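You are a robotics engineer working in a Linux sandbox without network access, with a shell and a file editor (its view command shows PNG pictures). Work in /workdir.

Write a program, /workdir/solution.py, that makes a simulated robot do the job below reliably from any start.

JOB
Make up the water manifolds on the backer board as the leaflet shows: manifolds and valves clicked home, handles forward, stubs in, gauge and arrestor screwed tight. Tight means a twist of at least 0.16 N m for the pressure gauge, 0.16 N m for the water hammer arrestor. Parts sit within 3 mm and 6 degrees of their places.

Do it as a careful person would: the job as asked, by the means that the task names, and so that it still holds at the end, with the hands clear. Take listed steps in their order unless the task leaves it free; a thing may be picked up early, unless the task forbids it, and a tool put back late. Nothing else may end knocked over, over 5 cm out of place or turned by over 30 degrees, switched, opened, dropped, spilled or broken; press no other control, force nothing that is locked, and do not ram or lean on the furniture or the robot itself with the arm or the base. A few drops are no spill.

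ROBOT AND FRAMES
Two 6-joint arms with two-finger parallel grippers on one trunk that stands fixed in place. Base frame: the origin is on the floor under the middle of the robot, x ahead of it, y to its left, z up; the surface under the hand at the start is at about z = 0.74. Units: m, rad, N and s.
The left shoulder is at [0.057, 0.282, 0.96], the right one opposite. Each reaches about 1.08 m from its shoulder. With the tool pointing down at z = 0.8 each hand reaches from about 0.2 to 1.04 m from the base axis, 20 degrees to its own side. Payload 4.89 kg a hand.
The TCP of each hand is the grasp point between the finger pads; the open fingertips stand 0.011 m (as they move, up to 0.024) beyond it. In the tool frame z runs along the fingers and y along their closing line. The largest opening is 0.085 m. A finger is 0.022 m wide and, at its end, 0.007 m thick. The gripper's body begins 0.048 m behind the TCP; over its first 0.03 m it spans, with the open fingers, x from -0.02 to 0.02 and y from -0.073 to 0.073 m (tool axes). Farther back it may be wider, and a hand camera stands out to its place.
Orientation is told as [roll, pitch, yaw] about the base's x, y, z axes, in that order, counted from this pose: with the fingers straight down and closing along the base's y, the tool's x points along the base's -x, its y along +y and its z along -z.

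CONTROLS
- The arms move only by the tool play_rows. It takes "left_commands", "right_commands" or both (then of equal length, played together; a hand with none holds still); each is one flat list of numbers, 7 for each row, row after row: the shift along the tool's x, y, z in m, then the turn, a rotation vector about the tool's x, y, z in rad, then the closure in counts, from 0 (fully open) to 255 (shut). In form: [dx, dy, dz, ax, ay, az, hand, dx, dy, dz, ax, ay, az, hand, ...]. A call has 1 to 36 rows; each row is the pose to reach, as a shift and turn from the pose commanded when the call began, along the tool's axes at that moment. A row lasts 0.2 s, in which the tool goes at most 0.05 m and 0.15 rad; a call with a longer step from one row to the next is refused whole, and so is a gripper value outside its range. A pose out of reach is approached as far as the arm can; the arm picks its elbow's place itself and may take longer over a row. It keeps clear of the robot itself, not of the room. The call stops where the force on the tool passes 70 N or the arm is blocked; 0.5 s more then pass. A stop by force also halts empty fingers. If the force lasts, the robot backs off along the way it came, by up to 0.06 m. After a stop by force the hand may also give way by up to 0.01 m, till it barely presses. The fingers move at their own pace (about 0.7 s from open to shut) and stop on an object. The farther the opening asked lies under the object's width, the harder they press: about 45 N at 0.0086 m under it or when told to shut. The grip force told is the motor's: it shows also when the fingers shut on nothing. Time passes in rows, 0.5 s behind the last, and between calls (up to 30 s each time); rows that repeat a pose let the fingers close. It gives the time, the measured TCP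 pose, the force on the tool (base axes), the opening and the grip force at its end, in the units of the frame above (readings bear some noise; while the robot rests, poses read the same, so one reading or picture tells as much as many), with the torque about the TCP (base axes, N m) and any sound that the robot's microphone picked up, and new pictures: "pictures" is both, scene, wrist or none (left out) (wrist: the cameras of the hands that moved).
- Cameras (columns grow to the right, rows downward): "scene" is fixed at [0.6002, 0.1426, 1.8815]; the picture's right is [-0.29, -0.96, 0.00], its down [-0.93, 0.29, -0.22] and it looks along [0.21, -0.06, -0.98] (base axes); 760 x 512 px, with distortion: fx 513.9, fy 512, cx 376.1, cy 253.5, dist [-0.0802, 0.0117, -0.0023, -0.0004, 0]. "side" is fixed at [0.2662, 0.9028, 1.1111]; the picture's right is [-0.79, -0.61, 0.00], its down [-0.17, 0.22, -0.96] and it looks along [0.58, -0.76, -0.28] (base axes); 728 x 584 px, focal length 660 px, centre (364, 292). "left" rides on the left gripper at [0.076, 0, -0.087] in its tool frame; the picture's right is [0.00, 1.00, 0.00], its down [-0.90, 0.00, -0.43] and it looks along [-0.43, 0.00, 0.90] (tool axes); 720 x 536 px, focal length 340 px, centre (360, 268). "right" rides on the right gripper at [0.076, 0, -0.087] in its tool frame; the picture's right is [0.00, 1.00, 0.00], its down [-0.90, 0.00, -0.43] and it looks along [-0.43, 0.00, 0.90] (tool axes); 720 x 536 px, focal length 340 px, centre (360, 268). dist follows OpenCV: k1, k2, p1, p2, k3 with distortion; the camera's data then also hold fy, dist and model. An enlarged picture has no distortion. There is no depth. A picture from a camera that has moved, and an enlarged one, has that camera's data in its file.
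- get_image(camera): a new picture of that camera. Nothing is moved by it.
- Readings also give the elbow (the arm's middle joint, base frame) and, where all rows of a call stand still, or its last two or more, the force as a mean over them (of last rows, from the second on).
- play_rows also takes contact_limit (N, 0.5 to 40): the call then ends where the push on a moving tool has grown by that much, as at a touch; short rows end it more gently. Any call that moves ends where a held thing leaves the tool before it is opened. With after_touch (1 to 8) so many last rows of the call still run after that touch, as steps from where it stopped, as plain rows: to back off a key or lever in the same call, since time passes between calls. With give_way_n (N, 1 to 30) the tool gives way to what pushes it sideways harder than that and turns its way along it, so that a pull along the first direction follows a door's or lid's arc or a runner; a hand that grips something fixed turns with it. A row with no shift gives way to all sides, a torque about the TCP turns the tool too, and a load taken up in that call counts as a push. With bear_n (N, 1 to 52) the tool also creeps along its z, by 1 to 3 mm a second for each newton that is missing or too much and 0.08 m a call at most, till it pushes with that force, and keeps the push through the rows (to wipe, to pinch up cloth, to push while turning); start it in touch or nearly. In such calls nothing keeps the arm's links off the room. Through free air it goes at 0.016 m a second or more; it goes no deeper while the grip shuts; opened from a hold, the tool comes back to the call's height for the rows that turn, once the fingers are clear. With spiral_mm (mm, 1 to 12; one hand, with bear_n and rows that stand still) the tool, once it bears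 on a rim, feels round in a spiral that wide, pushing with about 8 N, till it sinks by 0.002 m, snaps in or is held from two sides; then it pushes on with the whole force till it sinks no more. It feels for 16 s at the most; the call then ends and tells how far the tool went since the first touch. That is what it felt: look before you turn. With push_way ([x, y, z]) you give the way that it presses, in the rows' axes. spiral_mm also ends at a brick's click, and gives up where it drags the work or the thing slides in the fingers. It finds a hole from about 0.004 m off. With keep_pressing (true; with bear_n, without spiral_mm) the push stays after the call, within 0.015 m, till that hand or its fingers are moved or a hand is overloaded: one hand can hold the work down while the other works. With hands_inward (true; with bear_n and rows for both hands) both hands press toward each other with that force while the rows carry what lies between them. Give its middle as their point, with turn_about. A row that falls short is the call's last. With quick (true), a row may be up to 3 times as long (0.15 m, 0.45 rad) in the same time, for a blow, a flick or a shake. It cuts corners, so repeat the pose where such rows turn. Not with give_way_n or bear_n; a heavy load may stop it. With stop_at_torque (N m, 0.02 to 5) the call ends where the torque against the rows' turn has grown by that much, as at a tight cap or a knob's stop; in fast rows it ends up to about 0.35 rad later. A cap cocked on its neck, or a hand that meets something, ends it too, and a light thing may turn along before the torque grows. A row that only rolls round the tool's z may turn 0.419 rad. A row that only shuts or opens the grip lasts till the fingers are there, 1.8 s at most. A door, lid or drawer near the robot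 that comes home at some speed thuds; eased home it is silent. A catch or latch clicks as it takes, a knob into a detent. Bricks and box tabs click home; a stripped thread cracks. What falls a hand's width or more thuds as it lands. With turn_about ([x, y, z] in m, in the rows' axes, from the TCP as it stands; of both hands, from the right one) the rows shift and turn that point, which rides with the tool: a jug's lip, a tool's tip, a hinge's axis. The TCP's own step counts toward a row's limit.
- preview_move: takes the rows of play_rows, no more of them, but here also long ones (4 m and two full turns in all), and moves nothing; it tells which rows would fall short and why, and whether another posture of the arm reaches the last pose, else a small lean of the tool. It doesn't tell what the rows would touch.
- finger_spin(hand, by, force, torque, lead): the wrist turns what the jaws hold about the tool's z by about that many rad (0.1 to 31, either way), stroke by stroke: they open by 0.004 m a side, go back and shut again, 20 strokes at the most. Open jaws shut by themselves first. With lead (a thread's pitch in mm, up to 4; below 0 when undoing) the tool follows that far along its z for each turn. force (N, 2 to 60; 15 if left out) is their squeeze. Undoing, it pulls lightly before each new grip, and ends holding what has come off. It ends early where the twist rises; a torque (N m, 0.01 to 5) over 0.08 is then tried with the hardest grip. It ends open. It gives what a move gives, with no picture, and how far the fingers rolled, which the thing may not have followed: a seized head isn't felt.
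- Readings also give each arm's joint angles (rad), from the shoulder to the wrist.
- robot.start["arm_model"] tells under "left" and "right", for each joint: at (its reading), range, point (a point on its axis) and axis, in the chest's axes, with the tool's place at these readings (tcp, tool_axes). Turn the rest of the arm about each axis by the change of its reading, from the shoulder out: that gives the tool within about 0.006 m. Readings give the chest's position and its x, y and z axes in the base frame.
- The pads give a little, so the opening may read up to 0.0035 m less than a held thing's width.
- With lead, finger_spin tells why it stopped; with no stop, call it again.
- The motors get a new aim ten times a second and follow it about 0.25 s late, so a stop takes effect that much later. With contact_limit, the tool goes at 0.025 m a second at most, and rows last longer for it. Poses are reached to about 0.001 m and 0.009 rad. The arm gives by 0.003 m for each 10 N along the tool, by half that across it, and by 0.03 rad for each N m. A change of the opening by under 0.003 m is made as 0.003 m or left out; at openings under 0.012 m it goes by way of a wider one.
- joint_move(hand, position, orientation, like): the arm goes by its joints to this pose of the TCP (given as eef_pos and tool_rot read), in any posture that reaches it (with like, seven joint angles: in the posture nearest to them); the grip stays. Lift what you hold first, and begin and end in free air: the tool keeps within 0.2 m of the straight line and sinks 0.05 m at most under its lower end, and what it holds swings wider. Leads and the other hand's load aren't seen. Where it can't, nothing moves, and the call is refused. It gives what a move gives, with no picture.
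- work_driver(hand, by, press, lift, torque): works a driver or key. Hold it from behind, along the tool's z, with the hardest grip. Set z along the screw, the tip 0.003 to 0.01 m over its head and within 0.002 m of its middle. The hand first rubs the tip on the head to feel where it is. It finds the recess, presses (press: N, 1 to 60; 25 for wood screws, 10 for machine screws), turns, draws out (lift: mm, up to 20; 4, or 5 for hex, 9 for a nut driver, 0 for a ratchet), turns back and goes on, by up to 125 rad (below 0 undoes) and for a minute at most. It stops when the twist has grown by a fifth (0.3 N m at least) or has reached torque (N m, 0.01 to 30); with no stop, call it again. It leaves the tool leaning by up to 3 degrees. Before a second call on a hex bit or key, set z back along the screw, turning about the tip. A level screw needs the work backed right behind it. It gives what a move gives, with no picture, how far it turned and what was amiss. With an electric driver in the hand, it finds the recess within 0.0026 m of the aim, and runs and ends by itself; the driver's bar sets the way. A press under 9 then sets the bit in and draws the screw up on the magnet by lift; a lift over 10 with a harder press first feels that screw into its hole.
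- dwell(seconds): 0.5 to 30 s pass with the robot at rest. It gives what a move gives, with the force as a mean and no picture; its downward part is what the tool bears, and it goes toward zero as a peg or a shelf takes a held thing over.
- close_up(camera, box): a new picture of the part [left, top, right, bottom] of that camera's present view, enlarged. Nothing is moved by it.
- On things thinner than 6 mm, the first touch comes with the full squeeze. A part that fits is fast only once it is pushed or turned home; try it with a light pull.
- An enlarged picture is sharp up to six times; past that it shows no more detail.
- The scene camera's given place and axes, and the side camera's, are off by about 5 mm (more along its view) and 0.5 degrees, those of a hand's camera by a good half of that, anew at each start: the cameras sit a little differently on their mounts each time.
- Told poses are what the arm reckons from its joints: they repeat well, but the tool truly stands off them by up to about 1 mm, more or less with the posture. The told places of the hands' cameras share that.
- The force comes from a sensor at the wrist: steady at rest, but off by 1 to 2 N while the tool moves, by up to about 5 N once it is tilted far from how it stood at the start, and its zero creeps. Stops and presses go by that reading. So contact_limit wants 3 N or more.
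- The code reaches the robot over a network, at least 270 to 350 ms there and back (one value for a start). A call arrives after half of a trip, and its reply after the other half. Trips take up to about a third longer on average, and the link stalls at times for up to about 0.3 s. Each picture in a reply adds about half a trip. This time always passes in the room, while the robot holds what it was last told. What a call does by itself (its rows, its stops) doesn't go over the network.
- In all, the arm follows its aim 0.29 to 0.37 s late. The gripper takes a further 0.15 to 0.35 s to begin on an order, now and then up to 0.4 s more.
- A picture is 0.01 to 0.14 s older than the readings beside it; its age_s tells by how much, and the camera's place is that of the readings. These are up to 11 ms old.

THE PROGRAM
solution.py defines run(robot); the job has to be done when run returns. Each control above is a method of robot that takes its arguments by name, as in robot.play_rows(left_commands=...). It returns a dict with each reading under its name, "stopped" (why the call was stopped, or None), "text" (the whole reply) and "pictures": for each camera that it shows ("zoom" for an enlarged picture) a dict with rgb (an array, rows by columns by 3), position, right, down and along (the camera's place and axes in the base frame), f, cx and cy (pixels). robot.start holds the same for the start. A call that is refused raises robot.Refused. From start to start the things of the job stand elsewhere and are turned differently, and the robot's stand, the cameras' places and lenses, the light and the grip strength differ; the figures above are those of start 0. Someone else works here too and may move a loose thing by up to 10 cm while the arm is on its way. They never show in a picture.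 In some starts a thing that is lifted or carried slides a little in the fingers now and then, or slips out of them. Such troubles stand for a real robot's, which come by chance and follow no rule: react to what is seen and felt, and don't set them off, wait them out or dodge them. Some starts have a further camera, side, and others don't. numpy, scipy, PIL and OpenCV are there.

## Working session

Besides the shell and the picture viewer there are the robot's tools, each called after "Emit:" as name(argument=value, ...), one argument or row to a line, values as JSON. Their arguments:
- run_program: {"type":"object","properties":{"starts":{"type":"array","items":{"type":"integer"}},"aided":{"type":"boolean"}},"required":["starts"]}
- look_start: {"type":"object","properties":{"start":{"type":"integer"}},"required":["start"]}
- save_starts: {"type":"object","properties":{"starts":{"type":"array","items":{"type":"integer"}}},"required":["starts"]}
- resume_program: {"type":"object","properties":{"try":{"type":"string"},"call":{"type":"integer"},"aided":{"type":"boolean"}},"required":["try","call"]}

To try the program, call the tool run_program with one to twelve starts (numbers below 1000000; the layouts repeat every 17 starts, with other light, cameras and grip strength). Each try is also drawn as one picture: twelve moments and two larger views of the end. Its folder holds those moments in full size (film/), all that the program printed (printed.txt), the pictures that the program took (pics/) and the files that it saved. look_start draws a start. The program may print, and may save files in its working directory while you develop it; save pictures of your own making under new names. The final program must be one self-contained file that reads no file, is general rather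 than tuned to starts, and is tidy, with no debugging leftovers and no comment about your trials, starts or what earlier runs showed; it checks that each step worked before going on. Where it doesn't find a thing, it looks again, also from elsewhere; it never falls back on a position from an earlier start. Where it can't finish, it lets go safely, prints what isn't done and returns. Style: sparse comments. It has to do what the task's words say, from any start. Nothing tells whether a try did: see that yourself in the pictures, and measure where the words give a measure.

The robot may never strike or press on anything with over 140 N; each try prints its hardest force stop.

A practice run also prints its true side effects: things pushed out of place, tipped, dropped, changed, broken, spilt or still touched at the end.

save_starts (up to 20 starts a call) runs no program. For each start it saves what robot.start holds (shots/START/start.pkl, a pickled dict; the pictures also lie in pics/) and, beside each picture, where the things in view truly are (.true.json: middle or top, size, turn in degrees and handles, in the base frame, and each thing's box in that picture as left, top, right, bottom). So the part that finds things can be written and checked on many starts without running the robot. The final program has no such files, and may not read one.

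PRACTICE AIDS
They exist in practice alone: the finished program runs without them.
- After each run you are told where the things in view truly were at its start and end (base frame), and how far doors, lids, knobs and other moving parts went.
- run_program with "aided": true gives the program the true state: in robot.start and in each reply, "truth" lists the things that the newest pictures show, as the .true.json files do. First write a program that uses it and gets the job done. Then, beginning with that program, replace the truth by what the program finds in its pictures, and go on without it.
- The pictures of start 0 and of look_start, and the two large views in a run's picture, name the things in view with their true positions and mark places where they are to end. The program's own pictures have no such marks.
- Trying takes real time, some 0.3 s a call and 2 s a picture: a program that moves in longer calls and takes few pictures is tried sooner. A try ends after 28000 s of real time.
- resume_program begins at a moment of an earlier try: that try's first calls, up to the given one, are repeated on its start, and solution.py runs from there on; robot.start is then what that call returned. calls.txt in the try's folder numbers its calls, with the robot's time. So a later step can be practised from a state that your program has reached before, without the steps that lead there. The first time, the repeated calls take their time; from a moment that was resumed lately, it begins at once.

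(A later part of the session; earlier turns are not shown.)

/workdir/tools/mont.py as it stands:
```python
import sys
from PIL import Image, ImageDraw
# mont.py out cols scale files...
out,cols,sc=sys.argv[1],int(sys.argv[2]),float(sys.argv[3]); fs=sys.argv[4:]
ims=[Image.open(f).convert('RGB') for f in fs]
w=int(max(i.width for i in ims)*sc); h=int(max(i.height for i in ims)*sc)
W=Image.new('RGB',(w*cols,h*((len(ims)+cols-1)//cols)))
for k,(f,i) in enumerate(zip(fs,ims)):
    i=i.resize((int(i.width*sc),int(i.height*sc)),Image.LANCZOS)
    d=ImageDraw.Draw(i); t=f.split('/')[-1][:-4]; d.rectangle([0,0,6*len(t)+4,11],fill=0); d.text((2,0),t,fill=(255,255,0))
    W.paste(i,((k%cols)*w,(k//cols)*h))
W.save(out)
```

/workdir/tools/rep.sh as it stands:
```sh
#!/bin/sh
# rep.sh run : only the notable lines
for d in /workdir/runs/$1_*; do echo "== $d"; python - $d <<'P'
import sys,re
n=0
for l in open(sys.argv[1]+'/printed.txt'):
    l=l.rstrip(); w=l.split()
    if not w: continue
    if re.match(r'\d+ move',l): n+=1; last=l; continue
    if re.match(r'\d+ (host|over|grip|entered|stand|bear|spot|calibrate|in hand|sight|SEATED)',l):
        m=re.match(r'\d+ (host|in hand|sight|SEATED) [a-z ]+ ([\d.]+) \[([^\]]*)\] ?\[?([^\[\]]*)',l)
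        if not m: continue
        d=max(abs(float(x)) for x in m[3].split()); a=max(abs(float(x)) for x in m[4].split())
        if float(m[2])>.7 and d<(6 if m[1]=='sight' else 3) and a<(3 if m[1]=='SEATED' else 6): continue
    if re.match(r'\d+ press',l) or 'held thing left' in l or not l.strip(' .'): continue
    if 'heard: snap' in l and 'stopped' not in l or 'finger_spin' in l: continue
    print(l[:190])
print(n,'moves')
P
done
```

Emit:
run_program(
  starts=[63,64,65,66,67,68,69,70],
)

```text
start 63: the program ran to its end; ended at 1415 s after 554 calls; force stops 0; side effects: none; picture: runs/026_start63/film.png
truly, at the start (base frame, m): backer board middle [0.752, 0.031, 0.76], turned -88.0 degrees; pipe stub middle [0.694, -0.249, 0.797], turned -176.0 degrees; pipe stub middle [0.751, -0.3, 0.797], turned -176.0 degrees; pipe stub middle [0.701, -0.358, 0.797], turned -176.0 degrees; pipe stub middle [0.748, -0.245, 0.797], turned -176.0 degrees; pipe stub middle [0.697, -0.303, 0.797], turned -176.0 degrees; pipe stub middle [0.755, -0.355, 0.797], turned -176.0 degrees; cold manifold middle [0.884, 0.093, 0.768], turned 90.0 degrees; cold shutoff valve middle [0.694, 0.273, 0.755], turned -93.0 degrees; cold shutoff valve middle [1.005, 0.34, 0.755], turned -156.0 degrees; cold shutoff valve middle [0.551, 0.15, 0.755], turned -75.0 degrees; cold shutoff valve middle [0.796, 0.527, 0.755], turned 94.0 degrees; pressure gauge middle [0.854, 0.349, 0.761], turned -56.0 degrees; hot manifold middle [0.996, -0.261, 0.753], turned -26.0 degrees; hot shutoff valve middle [0.597, 0.309, 0.755], turned -118.0 degrees; hot shutoff valve middle [0.725, 0.336, 0.755], turned -73.0 degrees
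truly, at the end (base frame, m): backer board middle [0.751, 0.033, 0.76], turned -87.0 degrees; pipe stub middle [0.798, 0.095, 0.889], turned -154.0 degrees; pipe stub middle [0.796, 0.15, 0.889], turned -146.0 degrees; pipe stub middle [0.804, -0.015, 0.889], turned -166.0 degrees; pipe stub middle [0.801, 0.04, 0.889], turned -171.0 degrees; pipe stub middle [0.698, 0.09, 0.889], turned -139.0 degrees; pipe stub middle [0.696, 0.145, 0.889], turned -143.0 degrees; cold manifold middle [0.801, 0.046, 0.794], turned -87.0 degrees; cold shutoff valve middle [0.789, 0.15, 0.833], turned -88.0 degrees; cold shutoff valve middle [0.796, -0.015, 0.833], turned -88.0 degrees; cold shutoff valve middle [0.791, 0.095, 0.833], turned -88.0 degrees; cold shutoff valve middle [0.794, 0.04, 0.833], turned -87.0 degrees; pressure gauge middle [0.807, -0.09, 0.822], turned -124.0 degrees; hot manifold middle [0.698, 0.096, 0.794], turned -87.0 degrees; hot shutoff valve middle [0.691, 0.09, 0.833], turned -88.0 degrees; hot shutoff valve middle [0.689, 0.145, 0.833], turned -87.0 degrees
t stub 0.9634 [ 0.15  0.03 -0.01] [-0.01  0.21  0.  ] [142]
1391 host hot valve 0.9186 [-0.22  0.49  0.02] [-0.01 -0.   -0.05] [143]
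1394 over [-0.09 -0.38 28.37] 
1403 entered [-0.09  0.12 -0.43] [-0.73 -0.81 13.74] 
1410 SEATED hot stub 0.9823 [ 0.37  0.59 -0.81] [ 0.43 -0.5  -0.  ] [144]
Done.
                                                                                                                                                                                                                                                                                                                                                                                                                                                                                                                                                                                                                                                                                                                                                                                                                                                                                                                                                                                                                                                                                                                                                                                                                                                                                                                                                                                                                                                                                                                                                                                                                                                                                                                                                                                                                                                                                                                                                                                                                                                                                                                                                                                                                                                                                        .

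start 64: the program ran to its end; ended at 1487 s after 598 calls; force stops 0; side effects: none; picture: runs/026_start64/film.png
truly, at the start (base frame, m): backer board middle [0.769, -0.014, 0.76], turned 85.0 degrees; pipe stub middle [0.719, -0.352, 0.797], turned -172.0 degrees; pipe stub middle [0.78, -0.399, 0.797], turned -172.0 degrees; pipe stub middle [0.734, -0.461, 0.797], turned -172.0 degrees; pipe stub middle [0.772, -0.344, 0.797], turned -172.0 degrees; pipe stub middle [0.726, -0.406, 0.797], turned -172.0 degrees; pipe stub middle [0.787, -0.453, 0.797], turned -172.0 degrees; cold manifold middle [0.946, -0.049, 0.768], turned -92.0 degrees; cold shutoff valve middle [0.897, 0.368, 0.755], turned -170.0 degrees; cold shutoff valve middle [0.597, 0.216, 0.755], turned 135.0 degrees; cold shutoff valve middle [0.845, 0.275, 0.755], turned -120.0 degrees; cold shutoff valve middle [1.037, 0.263, 0.755], turned 89.0 degrees; pressure gauge middle [0.625, 0.363, 0.761], turned -45.0 degrees; hot manifold middle [0.911, -0.426, 0.753], turned 82.0 degrees; hot shutoff valve middle [0.759, 0.487, 0.755], turned -93.0 degrees; hot shutoff valve middle [0.943, 0.213, 0.755], turned 95.0 degrees
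truly, at the end (base frame, m): backer board middle [0.769, -0.014, 0.76], turned 84.0 degrees; pipe stub middle [0.719, -0.015, 0.889], turned -145.0 degrees; pipe stub middle [0.708, -0.124, 0.889], turned -148.0 degrees; pipe stub middle [0.714, -0.069, 0.889], turned -134.0 degrees; pipe stub middle [0.725, 0.04, 0.889], turned -140.0 degrees; pipe stub middle [0.808, -0.133, 0.889], turned -149.0 degrees; pipe stub middle [0.813, -0.079, 0.889], turned -164.0 degrees; cold manifold middle [0.719, -0.021, 0.794], turned 84.0 degrees; cold shutoff valve middle [0.721, -0.07, 0.833], turned 84.0 degrees; cold shutoff valve middle [0.716, -0.125, 0.833], turned 84.0 degrees; cold shutoff valve middle [0.726, -0.015, 0.833], turned 86.0 degrees; cold shutoff valve middle [0.732, 0.039, 0.833], turned 84.0 degrees; pressure gauge middle [0.732, 0.115, 0.822], turned -58.0 degrees; hot manifold middle [0.813, -0.085, 0.794], turned 84.0 degrees; hot shutoff valve middle [0.821, -0.08, 0.833], turned 84.0 degrees; hot shutoff valve middle [0.815, -0.135, 0.833], turned 84.0 degrees
t stub 0.9941 [ 0.15 -0.01 -0.13] [-0.03  0.01  0.  ] [152]
1464 host hot valve 0.9373 [ 0.31 -0.08  0.  ] [-0.    0.01 -0.02] [153]
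1466 over [-0.18  0.21 28.09] 
1475 entered [ 0.02  0.31 -0.31] [-1.16 -0.82 13.89] 
1482 SEATED hot stub 0.9893 [ 0.72  0.51 -0.77] [ 0.02 -0.56  0.  ] [154]
Done.
                                                                                                                                                                                                                                                                                                                                                                                                                                                                                                                                                                                                                                                                                                                                                                                                                                                                                                                                                                                                                                                                                                                                                                                                                                                                                                                                                                                                                                                                                                                                                                                                                                                                                                                                                                                                                                                                                                                                                                                                                                                                                                                                                                                                                                                                                        .

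start 65: the program ran to its end; ended at 1474 s after 555 calls; force stops 0; side effects: none; picture: runs/026_start65/film.png
truly, at the start (base frame, m): backer board middle [0.757, -0.017, 0.76], turned 96.0 degrees; pipe stub middle [0.738, -0.267, 0.797], turned -180.0 degrees; pipe stub middle [0.792, -0.322, 0.797], turned -180.0 degrees; pipe stub middle [0.738, -0.377, 0.797], turned -180.0 degrees; pipe stub middle [0.792, -0.267, 0.797], turned -180.0 degrees; pipe stub middle [0.738, -0.322, 0.797], turned -180.0 degrees; pipe stub middle [0.792, -0.377, 0.797], turned -180.0 degrees; cold manifold middle [0.924, -0.036, 0.768], turned -88.0 degrees; cold shutoff valve middle [0.726, 0.459, 0.755], turned -8.0 degrees; cold shutoff valve middle [0.94, 0.263, 0.755], turned 91.0 degrees; cold shutoff valve middle [0.65, 0.483, 0.755], turned 150.0 degrees; cold shutoff valve middle [0.815, 0.349, 0.755], turned -164.0 degrees; pressure gauge middle [0.944, 0.172, 0.761], turned -171.0 degrees; hot manifold middle [0.831, -0.506, 0.753], turned -176.0 degrees; hot shutoff valve middle [0.699, 0.277, 0.755], turned 132.0 degrees; hot shutoff valve middle [0.833, 0.24, 0.755], turned -11.0 degrees
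truly, at the end (base frame, m): backer board middle [0.756, -0.018, 0.76], turned 97.0 degrees; pipe stub middle [0.713, -0.084, 0.889], turned -161.0 degrees; pipe stub middle [0.707, -0.029, 0.889], turned -149.0 degrees; pipe stub middle [0.72, -0.138, 0.889], turned -166.0 degrees; pipe stub middle [0.7, 0.025, 0.889], turned -167.0 degrees; pipe stub middle [0.818, -0.127, 0.889], turned -174.0 degrees; pipe stub middle [0.812, -0.072, 0.889], turned -146.0 degrees; cold manifold middle [0.707, -0.035, 0.794], turned 97.0 degrees; cold shutoff valve middle [0.726, -0.137, 0.833], turned 97.0 degrees; cold shutoff valve middle [0.714, -0.028, 0.833], turned 97.0 degrees; cold shutoff valve middle [0.707, 0.026, 0.833], turned 96.0 degrees; cold shutoff valve middle [0.72, -0.083, 0.833], turned 97.0 degrees; pressure gauge middle [0.692, 0.1, 0.822], turned 149.0 degrees; hot manifold middle [0.813, -0.078, 0.794], turned 97.0 degrees; hot shutoff valve middle [0.819, -0.071, 0.833], turned 97.0 degrees; hot shutoff valve middle [0.826, -0.126, 0.833], turned 96.0 degrees
d hot stub 0.994 [-0.2   0.01  0.3 ] [-0.05  0.23  0.  ] [142]
1449 host hot valve 0.8576 [0.3  0.26 0.01] [-0.    0.01  0.05] [143]
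1451 over [-0.03 -0.29 27.62] 
1461 entered [ 0.07  0.01 -1.38] [-1.37 -1.21 13.56] 
1469 SEATED hot stub 0.9944 [ 1.01  0.98 -1.06] [ 0.42 -0.74 -0.  ] [144]
Done.
                                                                                                                                                                                                                                                                                                                                                                                                                                                                                                                                                                                                                                                                                                                                                                                                                                                                                                                                                                                                                                                                                                                                                                                                                                                                                                                                                                                                                                                                                                                                                                                                                                                                                                                                                                                                                                                                                                                                                                                                                                                                                                                                                                                                                                                                                        .

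start 66: the program ran to its end; ended at 1497 s after 609 calls; force stops 0; side effects: none; picture: runs/026_start66/film.png
truly, at the start (base frame, m): backer board middle [0.657, 0.024, 0.76], turned -85.0 degrees; pipe stub middle [0.622, -0.249, 0.797], turned -173.0 degrees; pipe stub middle [0.682, -0.297, 0.797], turned -173.0 degrees; pipe stub middle [0.635, -0.358, 0.797], turned -173.0 degrees; pipe stub middle [0.675, -0.242, 0.797], turned -173.0 degrees; pipe stub middle [0.628, -0.303, 0.797], turned -173.0 degrees; pipe stub middle [0.689, -0.351, 0.797], turned -173.0 degrees; cold manifold middle [0.837, -0.011, 0.768], turned 76.0 degrees; cold shutoff valve middle [0.896, 0.265, 0.755], turned -129.0 degrees; cold shutoff valve middle [0.551, 0.275, 0.755], turned 148.0 degrees; cold shutoff valve middle [0.541, 0.378, 0.755], turned 56.0 degrees; cold shutoff valve middle [0.721, 0.451, 0.755], turned -156.0 degrees; pressure gauge middle [0.948, 0.453, 0.761], turned -49.0 degrees; hot manifold middle [1.012, -0.246, 0.753], turned 166.0 degrees; hot shutoff valve middle [0.589, 0.533, 0.755], turned 139.0 degrees; hot shutoff valve middle [0.645, 0.311, 0.755], turned -21.0 degrees
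truly, at the end (base frame, m): backer board middle [0.656, 0.025, 0.76], turned -86.0 degrees; pipe stub middle [0.71, -0.021, 0.889], turned -163.0 degrees; pipe stub middle [0.697, 0.143, 0.889], turned -140.0 degrees; pipe stub middle [0.705, 0.033, 0.889], turned -148.0 degrees; pipe stub middle [0.701, 0.088, 0.889], turned -139.0 degrees; pipe stub middle [0.602, 0.081, 0.889], turned -125.0 degrees; pipe stub middle [0.598, 0.136, 0.889], turned -132.0 degrees; cold manifold middle [0.705, 0.039, 0.794], turned -86.0 degrees; cold shutoff valve middle [0.702, -0.022, 0.833], turned -86.0 degrees; cold shutoff valve middle [0.694, 0.088, 0.833], turned -86.0 degrees; cold shutoff valve middle [0.698, 0.033, 0.833], turned -86.0 degrees; cold shutoff valve middle [0.69, 0.143, 0.833], turned -86.0 degrees; pressure gauge middle [0.715, -0.096, 0.822], turned -78.0 degrees; hot manifold middle [0.601, 0.087, 0.794], turned -86.0 degrees; hot shutoff valve middle [0.595, 0.081, 0.833], turned -86.0 degrees; hot shutoff valve middle [0.59, 0.135, 0.833], turned -85.0 degrees
 hot stub 0.9756 [ 0.06 -0.01 -0.06] [0.01 0.01 0.  ] [151]
1476 host hot valve 0.8633 [-0.67 -0.08 -0.01] [-0.01 -0.    0.02] [152]
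1478 over [-0.1   0.17 27.81] 
1487 entered [ 0.4   0.87 -0.09] [-1.89 -1.27 13.43] 
1493 SEATED hot stub 0.9947 [-0.15  0.59 -0.38] [ 0.03 -0.21  0.  ] [153]
Done.
                                                                                                                                                                                                                                                                                                                                                                                                                                                                                                                                                                                                                                                                                                                                                                                                                                                                                                                                                                                                                                                                                                                                                                                                                                                                                                                                                                                                                                                                                                                                                                                                                                                                                                                                                                                                                                                                                                                                                                                                                                                                                                                                                                                                                                                                                        .

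start 67: the program ran to its end; ended at 1386 s after 540 calls; force stops 0; side effects: none; picture: runs/026_start67/film.png
truly, at the start (base frame, m): backer board middle [0.618, -0.004, 0.76], turned 71.0 degrees; pipe stub middle [0.532, -0.279, 0.797], turned -169.0 degrees; pipe stub middle [0.595, -0.323, 0.797], turned -169.0 degrees; pipe stub middle [0.553, -0.387, 0.797], turned -169.0 degrees; pipe stub middle [0.585, -0.269, 0.797], turned -169.0 degrees; pipe stub middle [0.542, -0.333, 0.797], turned -169.0 degrees; pipe stub middle [0.606, -0.377, 0.797], turned -169.0 degrees; cold manifold middle [0.836, -0.015, 0.768], turned -102.0 degrees; cold shutoff valve middle [0.581, 0.374, 0.755], turned 11.0 degrees; cold shutoff valve middle [0.769, 0.329, 0.755], turned 85.0 degrees; cold shutoff valve middle [0.871, 0.393, 0.755], turned -61.0 degrees; cold shutoff valve middle [0.856, 0.289, 0.755], turned 78.0 degrees; pressure gauge middle [0.703, 0.258, 0.761], turned -127.0 degrees; hot manifold middle [0.81, -0.434, 0.753], turned 98.0 degrees; hot shutoff valve middle [0.548, 0.288, 0.755], turned -79.0 degrees; hot shutoff valve middle [0.641, 0.342, 0.755], turned -158.0 degrees
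truly, at the end (base frame, m): backer board middle [0.617, -0.006, 0.76], turned 71.0 degrees; pipe stub middle [0.568, 0.006, 0.889], turned -146.0 degrees; pipe stub middle [0.532, -0.099, 0.889], turned -136.0 degrees; pipe stub middle [0.586, 0.057, 0.889], turned -134.0 degrees; pipe stub middle [0.55, -0.046, 0.889], turned -138.0 degrees; pipe stub middle [0.645, -0.079, 0.889], turned -129.0 degrees; pipe stub middle [0.627, -0.131, 0.889], turned -146.0 degrees; cold manifold middle [0.566, 0.0, 0.794], turned 71.0 degrees; cold shutoff valve middle [0.575, 0.003, 0.833], turned 71.0 degrees; cold shutoff valve middle [0.539, -0.101, 0.833], turned 71.0 degrees; cold shutoff valve middle [0.593, 0.055, 0.833], turned 71.0 degrees; cold shutoff valve middle [0.557, -0.049, 0.833], turned 71.0 degrees; pressure gauge middle [0.611, 0.128, 0.822], turned -141.0 degrees; hot manifold middle [0.643, -0.085, 0.794], turned 71.0 degrees; hot shutoff valve middle [0.652, -0.082, 0.833], turned 71.0 degrees; hot shutoff valve middle [0.634, -0.134, 0.833], turned 71.0 degrees
ot stub 0.994 [ 0.    0.   -0.02] [-0.01 -0.01  0.  ] [139]
1363 host hot valve 0.8287 [-0.13  0.11 -0.02] [-0.    0.01 -0.03] [140]
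1365 over [ 0.07  0.04 27.68] 
1374 entered [ 0.57  0.34 -0.52] [-1.58 -0.07 10.65] 
1382 SEATED hot stub 0.9947 [ 0.28  0.61 -0.6 ] [ 0.16 -0.41 -0.  ] [141]
Done.
                                                                                                                                                                                                                                                                                                                                                                                                                                                                                                                                                                                                                                                                                                                                                                                                                                                                                                                                                                                                                                                                                                                                                                                                                                                                                                                                                                                                                                                                                                                                                                                                                                                                                                                                                                                                                                                                                                                                                                                                                                                                                                                                                                                                                                                                                        .

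start 68: the program ran to its end; ended at 1506 s after 598 calls; force stops 0; side effects: none; picture: runs/026_start68/film.png
truly, at the start (base frame, m): backer board middle [0.825, 0.027, 0.76], turned 88.0 degrees; pipe stub middle [0.847, -0.237, 0.797], turned 173.0 degrees; pipe stub middle [0.894, -0.298, 0.797], turned 173.0 degrees; pipe stub middle [0.834, -0.346, 0.797], turned 173.0 degrees; pipe stub middle [0.901, -0.243, 0.797], turned 173.0 degrees; pipe stub middle [0.841, -0.292, 0.797], turned 173.0 degrees; pipe stub middle [0.888, -0.353, 0.797], turned 173.0 degrees; cold manifold middle [0.996, 0.008, 0.768], turned -79.0 degrees; cold shutoff valve middle [0.972, 0.38, 0.755], turned 68.0 degrees; cold shutoff valve middle [0.81, 0.301, 0.755], turned -135.0 degrees; cold shutoff valve middle [0.769, 0.545, 0.755], turned -28.0 degrees; cold shutoff valve middle [0.827, 0.443, 0.755], turned -70.0 degrees; pressure gauge middle [0.894, 0.55, 0.761], turned 75.0 degrees; hot manifold middle [0.669, -0.195, 0.753], turned -88.0 degrees; hot shutoff valve middle [1.014, 0.297, 0.755], turned -103.0 degrees; hot shutoff valve middle [0.714, 0.398, 0.755], turned 62.0 degrees
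truly, at the end (base frame, m): backer board middle [0.825, 0.027, 0.76], turned 88.0 degrees; pipe stub middle [0.772, -0.086, 0.889], turned -172.0 degrees; pipe stub middle [0.773, -0.032, 0.889], turned -170.0 degrees; pipe stub middle [0.776, 0.078, 0.889], turned -147.0 degrees; pipe stub middle [0.775, 0.023, 0.889], turned -158.0 degrees; pipe stub middle [0.871, -0.09, 0.889], turned -174.0 degrees; pipe stub middle [0.872, -0.035, 0.889], turned -167.0 degrees; cold manifold middle [0.774, 0.017, 0.794], turned 88.0 degrees; cold shutoff valve middle [0.782, 0.023, 0.833], turned 88.0 degrees; cold shutoff valve middle [0.78, -0.032, 0.833], turned 89.0 degrees; cold shutoff valve middle [0.779, -0.087, 0.833], turned 88.0 degrees; cold shutoff valve middle [0.783, 0.078, 0.833], turned 88.0 degrees; pressure gauge middle [0.778, 0.153, 0.822], turned 7.0 degrees; hot manifold middle [0.873, -0.041, 0.794], turned 88.0 degrees; hot shutoff valve middle [0.88, -0.035, 0.833], turned 88.0 degrees; hot shutoff valve middle [0.879, -0.09, 0.833], turned 88.0 degrees
and hot stub 0.9687 [-0.46 -0.03  1.28] [ 0.02  0.62 -0.01] [146]
1481 host hot valve 0.9079 [-0.02  0.11 -0.02] [ 0.  0. -0.] [147]
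1483 over [-0.13 -0.36 28.41] 
1492 entered [-0.03 -0.06 -1.89] [-0.04 -0.33 12.36] 
1501 SEATED hot stub 0.9995 [ 0.16 -0.34 -0.97] [ 0.46 -1.65 -0.  ] [148]
Done.
                                                                                                                                                                                                                                                                                                                                                                                                                                                                                                                                                                                                                                                                                                                                                                                                                                                                                                                                                                                                                                                                                                                                                                                                                                                                                                                                                                                                                                                                                                                                                                                                                                                                                                                                                                                                                                                                                                                                                                                                                                                                                                                                                                                                                                                                                        .

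start 69: the program ran to its end; ended at 1636 s after 662 calls; force stops 0; side effects: none; picture: runs/026_start69/film.png
truly, at the start (base frame, m): backer board middle [0.73, 0.052, 0.76], turned -84.0 degrees; pipe stub middle [0.615, -0.225, 0.797], turned 171.0 degrees; pipe stub middle [0.661, -0.287, 0.797], turned 171.0 degrees; pipe stub middle [0.599, -0.334, 0.797], turned 171.0 degrees; pipe stub middle [0.669, -0.233, 0.797], turned 171.0 degrees; pipe stub middle [0.607, -0.279, 0.797], turned 171.0 degrees; pipe stub middle [0.652, -0.342, 0.797], turned 171.0 degrees; cold manifold middle [0.936, 0.047, 0.768], turned -83.0 degrees; cold shutoff valve middle [0.704, 0.329, 0.755], turned 117.0 degrees; cold shutoff valve middle [0.573, 0.324, 0.755], turned -168.0 degrees; cold shutoff valve middle [0.895, 0.282, 0.755], turned -158.0 degrees; cold shutoff valve middle [0.889, 0.553, 0.755], turned -124.0 degrees; pressure gauge middle [1.005, 0.391, 0.761], turned 37.0 degrees; hot manifold middle [0.92, -0.281, 0.753], turned 48.0 degrees; hot shutoff valve middle [0.819, 0.384, 0.755], turned -129.0 degrees; hot shutoff valve middle [0.809, 0.458, 0.755], turned -93.0 degrees
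truly, at the end (base frame, m): backer board middle [0.73, 0.055, 0.76], turned -84.0 degrees; pipe stub middle [0.768, 0.174, 0.889], turned -135.0 degrees; pipe stub middle [0.785, 0.011, 0.889], turned -161.0 degrees; pipe stub middle [0.779, 0.066, 0.889], turned -170.0 degrees; pipe stub middle [0.773, 0.12, 0.889], turned 178.0 degrees; pipe stub middle [0.674, 0.11, 0.889], turned -161.0 degrees; pipe stub middle [0.668, 0.165, 0.889], turned -147.0 degrees; cold manifold middle [0.778, 0.071, 0.794], turned -84.0 degrees; cold shutoff valve middle [0.766, 0.119, 0.833], turned -84.0 degrees; cold shutoff valve middle [0.761, 0.174, 0.833], turned -84.0 degrees; cold shutoff valve middle [0.772, 0.064, 0.833], turned -84.0 degrees; cold shutoff valve middle [0.778, 0.007, 0.833], turned -62.0 degrees; pressure gauge middle [0.792, -0.064, 0.822], turned -17.0 degrees; hot manifold middle [0.673, 0.116, 0.794], turned -84.0 degrees; hot shutoff valve middle [0.661, 0.164, 0.833], turned -84.0 degrees; hot shutoff valve middle [0.667, 0.109, 0.833], turned -84.0 degrees
 hot stub 0.9877 [0.01 0.   0.02] [-0.01  0.05 -0.  ] [156]
1612 host hot valve 0.8828 [-0.29 -0.19 -0.01] [-0.   -0.    0.03] [157]
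1614 over [-0.42  0.34 27.23] 
1624 entered [-0.32  0.34 -0.07] [-1.29 -0.86 12.78] 
1631 SEATED hot stub 0.9893 [ 0.03  0.38 -0.63] [ 0.3  -0.46 -0.  ] [158]
Done.
                                                                                                                                                                                                                                                                                                                                                                                                                                                                                                                                                                                                                                                                                                                                                                                                                                                                                                                                                                                                                                                                                                                                                                                                                                                                                                                                                                                                                                                                                                                                                                                                                                                                                                                                                                                                                                                                                                                                                                                                                                                                                                                                                                                                                                                                                        .

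start 70: the program ran to its end; ended at 1406 s after 556 calls; force stops 0; side effects: none; picture: runs/026_start70/film.png
truly, at the start (base frame, m): backer board middle [0.657, 0.025, 0.76], turned -90.0 degrees; pipe stub middle [0.567, -0.239, 0.797], turned 158.0 degrees; pipe stub middle [0.596, -0.31, 0.797], turned 158.0 degrees; pipe stub middle [0.526, -0.34, 0.797], turned 158.0 degrees; pipe stub middle [0.617, -0.259, 0.797], turned 158.0 degrees; pipe stub middle [0.546, -0.289, 0.797], turned 158.0 degrees; pipe stub middle [0.575, -0.361, 0.797], turned 158.0 degrees; cold manifold middle [0.837, 0.046, 0.768], turned -77.0 degrees; cold shutoff valve middle [0.69, 0.366, 0.755], turned 5.0 degrees; cold shutoff valve middle [0.762, 0.459, 0.755], turned -40.0 degrees; cold shutoff valve middle [0.501, 0.25, 0.755], turned -133.0 degrees; cold shutoff valve middle [0.653, 0.45, 0.755], turned 67.0 degrees; pressure gauge middle [0.768, 0.292, 0.761], turned 29.0 degrees; hot manifold middle [0.743, -0.385, 0.753], turned 80.0 degrees; hot shutoff valve middle [0.581, 0.555, 0.755], turned -138.0 degrees; hot shutoff valve middle [0.555, 0.366, 0.755], turned -169.0 degrees
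truly, at the end (base frame, m): backer board middle [0.657, 0.027, 0.76], turned -91.0 degrees; pipe stub middle [0.706, -0.024, 0.889], turned 172.0 degrees; pipe stub middle [0.708, 0.141, 0.889], turned -169.0 degrees; pipe stub middle [0.707, 0.031, 0.889], turned -164.0 degrees; pipe stub middle [0.707, 0.086, 0.889], turned -176.0 degrees; pipe stub middle [0.607, 0.088, 0.889], turned -178.0 degrees; pipe stub middle [0.608, 0.142, 0.889], turned -167.0 degrees; cold manifold middle [0.707, 0.037, 0.794], turned -91.0 degrees; cold shutoff valve middle [0.701, 0.141, 0.833], turned -90.0 degrees; cold shutoff valve middle [0.699, -0.024, 0.833], turned -90.0 degrees; cold shutoff valve middle [0.7, 0.086, 0.833], turned -90.0 degrees; cold shutoff valve middle [0.699, 0.031, 0.833], turned -90.0 degrees; pressure gauge middle [0.705, -0.099, 0.822], turned 7.0 degrees; hot manifold middle [0.607, 0.093, 0.794], turned -91.0 degrees; hot shutoff valve middle [0.6, 0.087, 0.833], turned -91.0 degrees; hot shutoff valve middle [0.601, 0.142, 0.833], turned -90.0 degrees
 hot stub 0.9941 [ 0.03 -0.02 -0.01] [ 0.06  0.02 -0.  ] [141]
1383 host hot valve 0.8715 [-0.72 -0.27 -0.  ] [-0.01  0.    0.01] [142]
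1385 over [ 0.49  0.54 28.62] 
1394 entered [0.69 1.04 0.32] [-1.94 -0.71 13.04] 
1402 SEATED hot stub 0.9947 [ 0.07  1.02 -0.37] [ 0.1  -0.56 -0.  ] [143]
Done.
                                                                                                                                                                                                                                                                                                                                                                                                                                                                                                                                                                                                                                                                                                                                                                                                                                                                                                                                                                                                                                                                                                                                                                                                                                                                                                                                                                                                                                                                                                                                                                                                                                                                                                                                                                                                                                                                                                                                                                                                                                                                                                                                                                                                                                                                                        .
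```

```bash
cd /workdir; sh tools/rep.sh 026 | grep -vE "screwed 1[3-9]|screwed 20|^6 survey \[\] \[\]"; grep -E "move|SEATED|SETB" runs/026_start69/printed.txt | tail -42 | cut -c1-170
```

```text
== /workdir/runs/026_start63
6 survey [] ['cold stub', 'hot stub'] [1]
86 sweep [ 0.78 -0.33] [] [2]
120 in hand cold manifold 0.9081 [-3.13 -0.16  2.92] [-0.32 -1.02  0.4 ] [5]
776 in hand cold valve 0.6685 [ 1.02 -0.03 -0.77] [ 0.28  0.24 -0.15] [59]
981 in hand hot valve 0.8931 [-1.27  0.96  1.33] [ 7.91 -0.32  4.31] [82]
   > play_rows ['the right tool went since the first touch: [0.0017, 0.0, -0.0209]', 'stopped in row 3 (right hand): it sank and bears again, or is held from two sides; the commanded pose is
1169 spiral [ 1.3  -0.48 -0.53] [-0.13 -0.25  6.26]
1183 sight cold stub 0.659 [  6.67 -11.86 -11.46] 6.338 [108]
1183  wide 0.9668 [-8.92 -9.07 -0.33] [109]
1231 sight cold stub 0.9656 [-11.65  -5.84  -0.28] 1.661 [116]
1276 sight cold stub 0.5393 [ 7.93 -9.99 -2.46] 2.277 [123]
1276  wide 0.9553 [-2.52 -9.18 -0.01] [124]
1371 sight hot stub 0.9428 [ -9.5  -12.08  -2.24] 1.764 [138]
Done.
25 moves
== /workdir/runs/026_start64
6 survey [] ['cold stub', 'cold stub'] [1]
83 sweep [0.72 0.37] ['cold stub', 'cold stub'] [2]
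88 sweep [0.94 0.37] ['cold stub'] [3]
94 sweep [0.72 0.18] [] [4]
301 sight water hammer arrestor 0.8856 [0.48 6.48 0.03] 0.2249 [25]
467 sight pressure gauge 0.9613 [-0.02  6.71 -0.07] 0.3638 [35]
859 in hand cold valve 0.7991 [-0.65  0.64  4.15] [-0.35 -1.11  0.47] [70]
888 SETBACK no cold valve is found that the hands can take
894 survey ['cold stub', 'cold stub'] ['cold stub'] [76]
910 sweep [ 0.78 -0.39] [] [77]
937 in hand cold valve 0.666 [0.08 0.63 0.29] [ 3.25  0.05 -2.61] [79]
993 SEATED cold valve 0.807 [0.24 0.01 4.44] [ 0.22 -0.2  -0.58] [87]
1000 SEATED cold valve 0.8491 [-0.62  0.9   4.8 ] [ 0.14 -0.29 -0.35] [89]
1087 host hot manifold 0.6952 [ 0.19  0.16 -0.  ] [-0. -0.  0.] [97]
1090 host hot manifold 0.6823 [ 0.2  0.2 -0. ] [-0.   -0.    0.05] [99]
1123 sight hot valve 0.826 [1.53 6.82 2.53] 19.98 [101]
1126 sight hot valve 0.8855 [ 0.19  0.85 -2.36] 19.92 [102]
1182 in hand hot valve 0.8892 [-2.6   0.52  3.42] [ 0.42 -1.85  0.22] [108]
Done.
28 moves
== /workdir/runs/026_start65
7 survey [] ['cold manifold'] [1]
86 sweep [ 0.92 -0.04] [] [2]
146 SEATED cold manifold 0.8544 [-1.22 -0.25 -3.63] [ 1.54 -0.3  -0.26] [9]
850 sight cold valve 0.896 [-0.38  0.55  0.29] 7.281 [65]
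1019 in hand hot valve 0.89 [-0.32 -0.01  1.42] [-6.53  1.09 -4.73] [84]
Done.
25 moves
== /workdir/runs/026_start66
6 survey [] ['hot stub'] [1]
83 sweep [ 0.7  -0.34] [] [2]
258 in hand hot manifold 0.8643 [ 0.01  0.05 24.71] [-0.19 -0.21  0.44] [19]
856 sight cold valve 0.9039 [-0.2   1.62  0.28] 20.99 [67]
885 host cold manifold 0.6922 [-0.11 -0.05 -0.  ] [ 0.   -0.   -0.03] [73]
912 sight cold valve 0.8619 [-2.11  1.95 -2.34] 20.15 [75]
1021 SEATED cold valve 0.79 [ 0.03 -0.34  4.79] [-0.11  0.01 -0.31] [88]
1027 SEATED cold valve 0.788 [0.01 1.33 5.46] [ 0.11 -0.49 -0.34] [90]
1081 in hand hot valve 0.914 [-2.35  0.56  2.56] [6.98 1.57 6.02] [93]
1170 sight hot valve 0.9496 [0.2  0.63 0.33] 6.124 [104]
Done.
28 moves
== /workdir/runs/026_start67
7 survey [] [] [1]
659 in hand cold valve 0.6925 [0.18 1.02 0.03] [ 1.98  0.02 -2.17] [48]
841 sight cold valve 0.8544 [-0.56 -3.57  2.18] 13.72 [69]
Done.
25 moves
== /workdir/runs/026_start68
   > play_rows ['the left tool went since the first touch: [0.0005, 0.0017, -0.0064]', 'stopped in row 3 (left hand): it sank and bears again, or is held from two sides; the commanded pose i
438 spiral [0.28 0.89 4.12] [ 0.1  -0.16  8.14]
534 screwed 22.41 20.47 the twist at the wrist rose to the torque asked for
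890 sight cold valve 0.9104 [-0.97  0.19  0.33] 7.17 [66]
1052 in hand hot valve 0.8575 [-0.31  0.74  1.69] [ 7.5  -0.07  3.55] [85]
Done.
27 moves
== /workdir/runs/026_start69
505 sight pressure gauge 0.972 [-2.23 -6.51  0.08] 0.589 [36]
732 in hand cold valve 0.8177 [-0.97 -0.14  3.08] [-0.13 -2.62  0.1 ] [51]
783 in hand cold valve 0.6471 [ 0.91  0.08 -0.3 ] [ 1.77  0.01 -1.25] [57]
822 in hand cold valve 0.7952 [-0.6   0.52  3.61] [-0.14 -3.22  0.2 ] [61]
943 sight cold valve 0.8999 [ 0.38 -7.81 -0.24] 1.958 [76]
956 SETBACK the cold valve slipped out
961 survey ['cold valve'] [] [77]
974 sight cold valve 0.9082 [ 0.51 -7.6  -1.1 ] 5.732 [78]
1054 in hand cold valve 0.7659 [-1.05  1.89 16.12] [ 0.94  0.17 20.19] [86]
1054 host cold manifold 0.6617 [-0.06 -0.23 -0.02] [ 0.  -0.  -0.4] [87]
1060 host cold manifold 0.6917 [-0.52 -0.07 -0.02] [ 0.  -0.  -0.3] [89]
1108 SETBACK the hot valve slipped out
1112 survey ['hot valve'] [] [92]
1175 SETBACK the hot valve slipped out
1179 survey ['hot valve'] [] [97]
1241 sight hot valve 0.8688 [ 1.21 -6.22 -0.2 ] 0.691 [105]
1257 in hand hot valve 0.9039 [-0.86  0.29  1.25] [ 7.54 -0.07  4.11] [106]
1286 SETBACK the hot valve slipped out
1290 survey ['hot valve'] [] [109]
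1514 host cold valve 0.5568 [ 0.01 -0.39  0.11] [0.01 0.02 0.05] [141]
1517 host cold valve 0.5779 [ 0.02 -0.28  0.14] [0.02 0.03 0.01] [143]
Done.
32 moves
== /workdir/runs/026_start70
6 survey [] ['cold stub'] [1]
80 sweep [0.61 0.48] [] [2]
1073 host hot manifold 0.6667 [-0.41  0.07 -0.01] [-0.    0.   -0.03] [95]
1257 sight cold stub 0.1206 [-73.42   8.98   1.16] 13.06 [120]
1257  wide 0.1206 [-73.42   8.98   1.16] [121]
1257 SETBACK the cold stub is not where it was
1264 survey ['cold stub'] [] [122]
Done.
25 moves
497 move pressure gauge left 2.23 15.57 [1007.66  397.77  761.11] [676. 496. 740.] 
532 move pressure gauge left 0.04463 0.1262 [676.47 495.27 761.33] final 
671 SEATED pressure gauge 0.9365 [-0.11  0.12 -0.08] [ 0.11 -0.06  0.  ] [45]
671 move cold valve left 5.501 29.55 [569.66 327.22 755.34] [682.5  452.25 772.05] 
710 move cold valve left 0.05607 0.2583 [676.12 455.9  772.72] final 
759 SEATED cold valve 0.8438 [ 0.29 -0.19  0.24] [0.13 0.11 0.25] [55]
759 move cold valve left 5.914 30.62 [702.14 332.63 754.52] [709.5  339.75 772.05] 
794 move cold valve left 0.1192 0.4476 [715.62 335.68 772.49] final 
850 SEATED cold valve 0.8619 [-0.08 -0.1   0.59] [0.15 0.62 0.06] [65]
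850 move cold valve left 7.132 31.71 [896.35 286.76 755.19] [672.25 402.5  772.05] 
889 move cold valve left 0.08223 0.3833 [675.71 395.59 772.54] final 
937 SEATED cold valve 0.8549 [-0.16 -0.5   0.18] [ 0.05 -0.06  0.05] [75]
937 move cold valve left 8.275 3.636 [888.69 561.13 755.36] [716.   328.57 753.49] 
956 SETBACK the cold valve slipped out 
961 move cold valve left 8.736 12.53 [894.07 561.82 757.12] [716.   328.57 753.49] 
1001 move cold valve left 5.664 30.56 [716.72 336.48 754.78] [721.3  330.7  772.05] 
1032 move cold valve left 0.07184 0.3883 [716.35 336.01 772.64] final 
1079 SEATED cold valve 0.7481 [-0.06 -0.51  1.5 ] [-0.02  0.85 -1.7 ] [90]
1079 move hot valve left 6.287 29.59 [818.55 389.72 755.32] [721.3  350.7  772.05] 
1108 SETBACK the hot valve slipped out 
1112 move hot valve left 5.695 30.51 [750.54 396.6  754.58] [721.3  350.7  772.05] 
1155 move hot valve left 0.06178 0.2302 [716.5  355.32 772.59] final 
1175 SETBACK the hot valve slipped out 
1179 move hot valve left 0.0668 0.08518 [712.19 346.49 772.05] final 
1234 SEATED hot valve 0.9303 [-0.36 -0.02  0.44] [-0.15  0.2   0.09] [104]
1234 move hot valve left 6.34 29.57 [806.97 463.56 757.7 ] [762.5  352.25 772.05] 
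1268 move hot valve left 0.08662 0.2779 [756.71 356.34 772.68] final 
1286 SETBACK the hot valve slipped out 
1290 move hot valve left 0.1819 0.07118 [765.81 356.59 772.05] final 
1344 SEATED hot valve 0.8268 [-0.29 -0.21  0.67] [-0.02 -0.18  0.06] [116]
1344 move cold stub left 0.244 0.3535 [ 614.27 -227.95  796.98] final 
1395 SEATED cold stub 0.9848 [ 0.57 -0.57 -0.79] [ 0.07 -0.67 -0.  ] [123]
1395 move cold stub left 0.4158 0.2782 [ 668.47 -236.11  796.95] final 
1442 SEATED cold stub 0.9852 [ 0.66 -0.75 -0.64] [-0.17 -0.81 -0.  ] [130]
1442 move cold stub right 0.1512 0.2872 [ 598.4  -338.44  797.1 ] final 
1493 SEATED cold stub 0.9909 [ 0.09  0.54 -0.51] [ 0.08 -0.19  0.  ] [137]
1493 move cold stub right 0.01406 0.4378 [ 660.48 -291.24  797.  ] final 
1537 SEATED cold stub 0.9864 [ 1.18  0.12 -0.95] [ 0.29 -0.87  0.  ] [144]
1537 move hot stub right 0.107 0.1428 [ 652.48 -346.95  796.99] final 
1586 SEATED hot stub 0.9947 [ 0.05  0.53 -0.66] [ 0.24 -0.4   0.  ] [151]
1586 move hot stub right 0.03585 0.3625 [ 606.33 -283.49  797.  ] final 
1631 SEATED hot stub 0.9893 [ 0.03  0.38 -0.63] [ 0.3  -0.46 -0.  ] [158]
```

```bash
cd /workdir && f(){ awk -v a=$2 -v b=$3 '($1+0>=a && $1+0<=b){on=1} ($1+0>b){on=0} on' runs/026_start$1/printed.txt | cut -c1-230; echo; }; f 69 1027 1079; f 69 1510 1537; R=runs/026_start69; python tools/mont.py tmp/m.jpg 3 0.75 $R/v083.jpg $R/v084.jpg $R/v085.jpg $R/v086.jpg $R/v088.jpg $R/v090.jpg $R/v141.jpg $R/v143.jpg $R/v144.jpg
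```

```text
1027 stand -0.208 
1032 sight cold valve 0.8791 [0.35 0.01 0.59] 0.3888 [83]
1032 move cold valve left 0.07184 0.3883 [716.35 336.01 772.64] final 
1037 sight cold valve 0.8297 [-0.99  0.12 -0.03] 0.3201 [84]
1045 grip 24.8 [-0.54  0.    0.01] 
1054 host assembly 0.7995 [-0.06 -0.37 -0.23] [ 0.06 -0.11  0.06] [85]
1054 in hand cold valve 0.7659 [-1.05  1.89 16.12] [ 0.94  0.17 20.19] [86]
1054 host cold manifold 0.6617 [-0.06 -0.23 -0.02] [ 0.  -0.  -0.4] [87]
1060 in hand cold valve 0.7844 [-0.06  0.16 -0.25] [ 0.08 -0.23  1.8 ] [88]
1060 host cold manifold 0.6917 [-0.52 -0.07 -0.02] [ 0.  -0.  -0.3] [89]
1062 over [ 0.86  0.22 28.02] 
1068 entered [ 0.96 -0.58  6.52] [-1.53  0.73  9.06] 
   > play_rows ['heard: snap']
1071 bear 24 [ 1.06 -1.08  0.62] [-2.56  0.81 20.34] 
1079 SEATED cold valve 0.7481 [-0.06 -0.51  1.5 ] [-0.02  0.85 -1.7 ] [90]
1079 move hot valve left 6.287 29.59 [818.55 389.72 755.32] [721.3  350.7  772.05] 

1514 host assembly 0.8373 [-0.03  0.54 -0.34] [ 0.02 -0.06 -0.01] [139]
1514 in hand cold stub 1 [-0.14 -0.29  0.04] [-0.1   0.39 -0.  ] [140]
1514 host cold valve 0.5568 [ 0.01 -0.39  0.11] [0.01 0.02 0.05] [141]
1517 in hand cold stub 0.999 [-0.01 -0.02  0.06] [ 0.02  0.09 -0.  ] [142]
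1517 host cold valve 0.5779 [ 0.02 -0.28  0.14] [0.02 0.03 0.01] [143]
1520 over [ 0.36  0.15 28.73] 
1529 entered [-0.04  0.65 -0.27] [-1.15 -1.2  13.52] 
1537 SEATED cold stub 0.9864 [ 1.18  0.12 -0.95] [ 0.29 -0.87  0.  ] [144]
1537 move hot stub right 0.107 0.1428 [ 652.48 -346.95  796.99] final 
```

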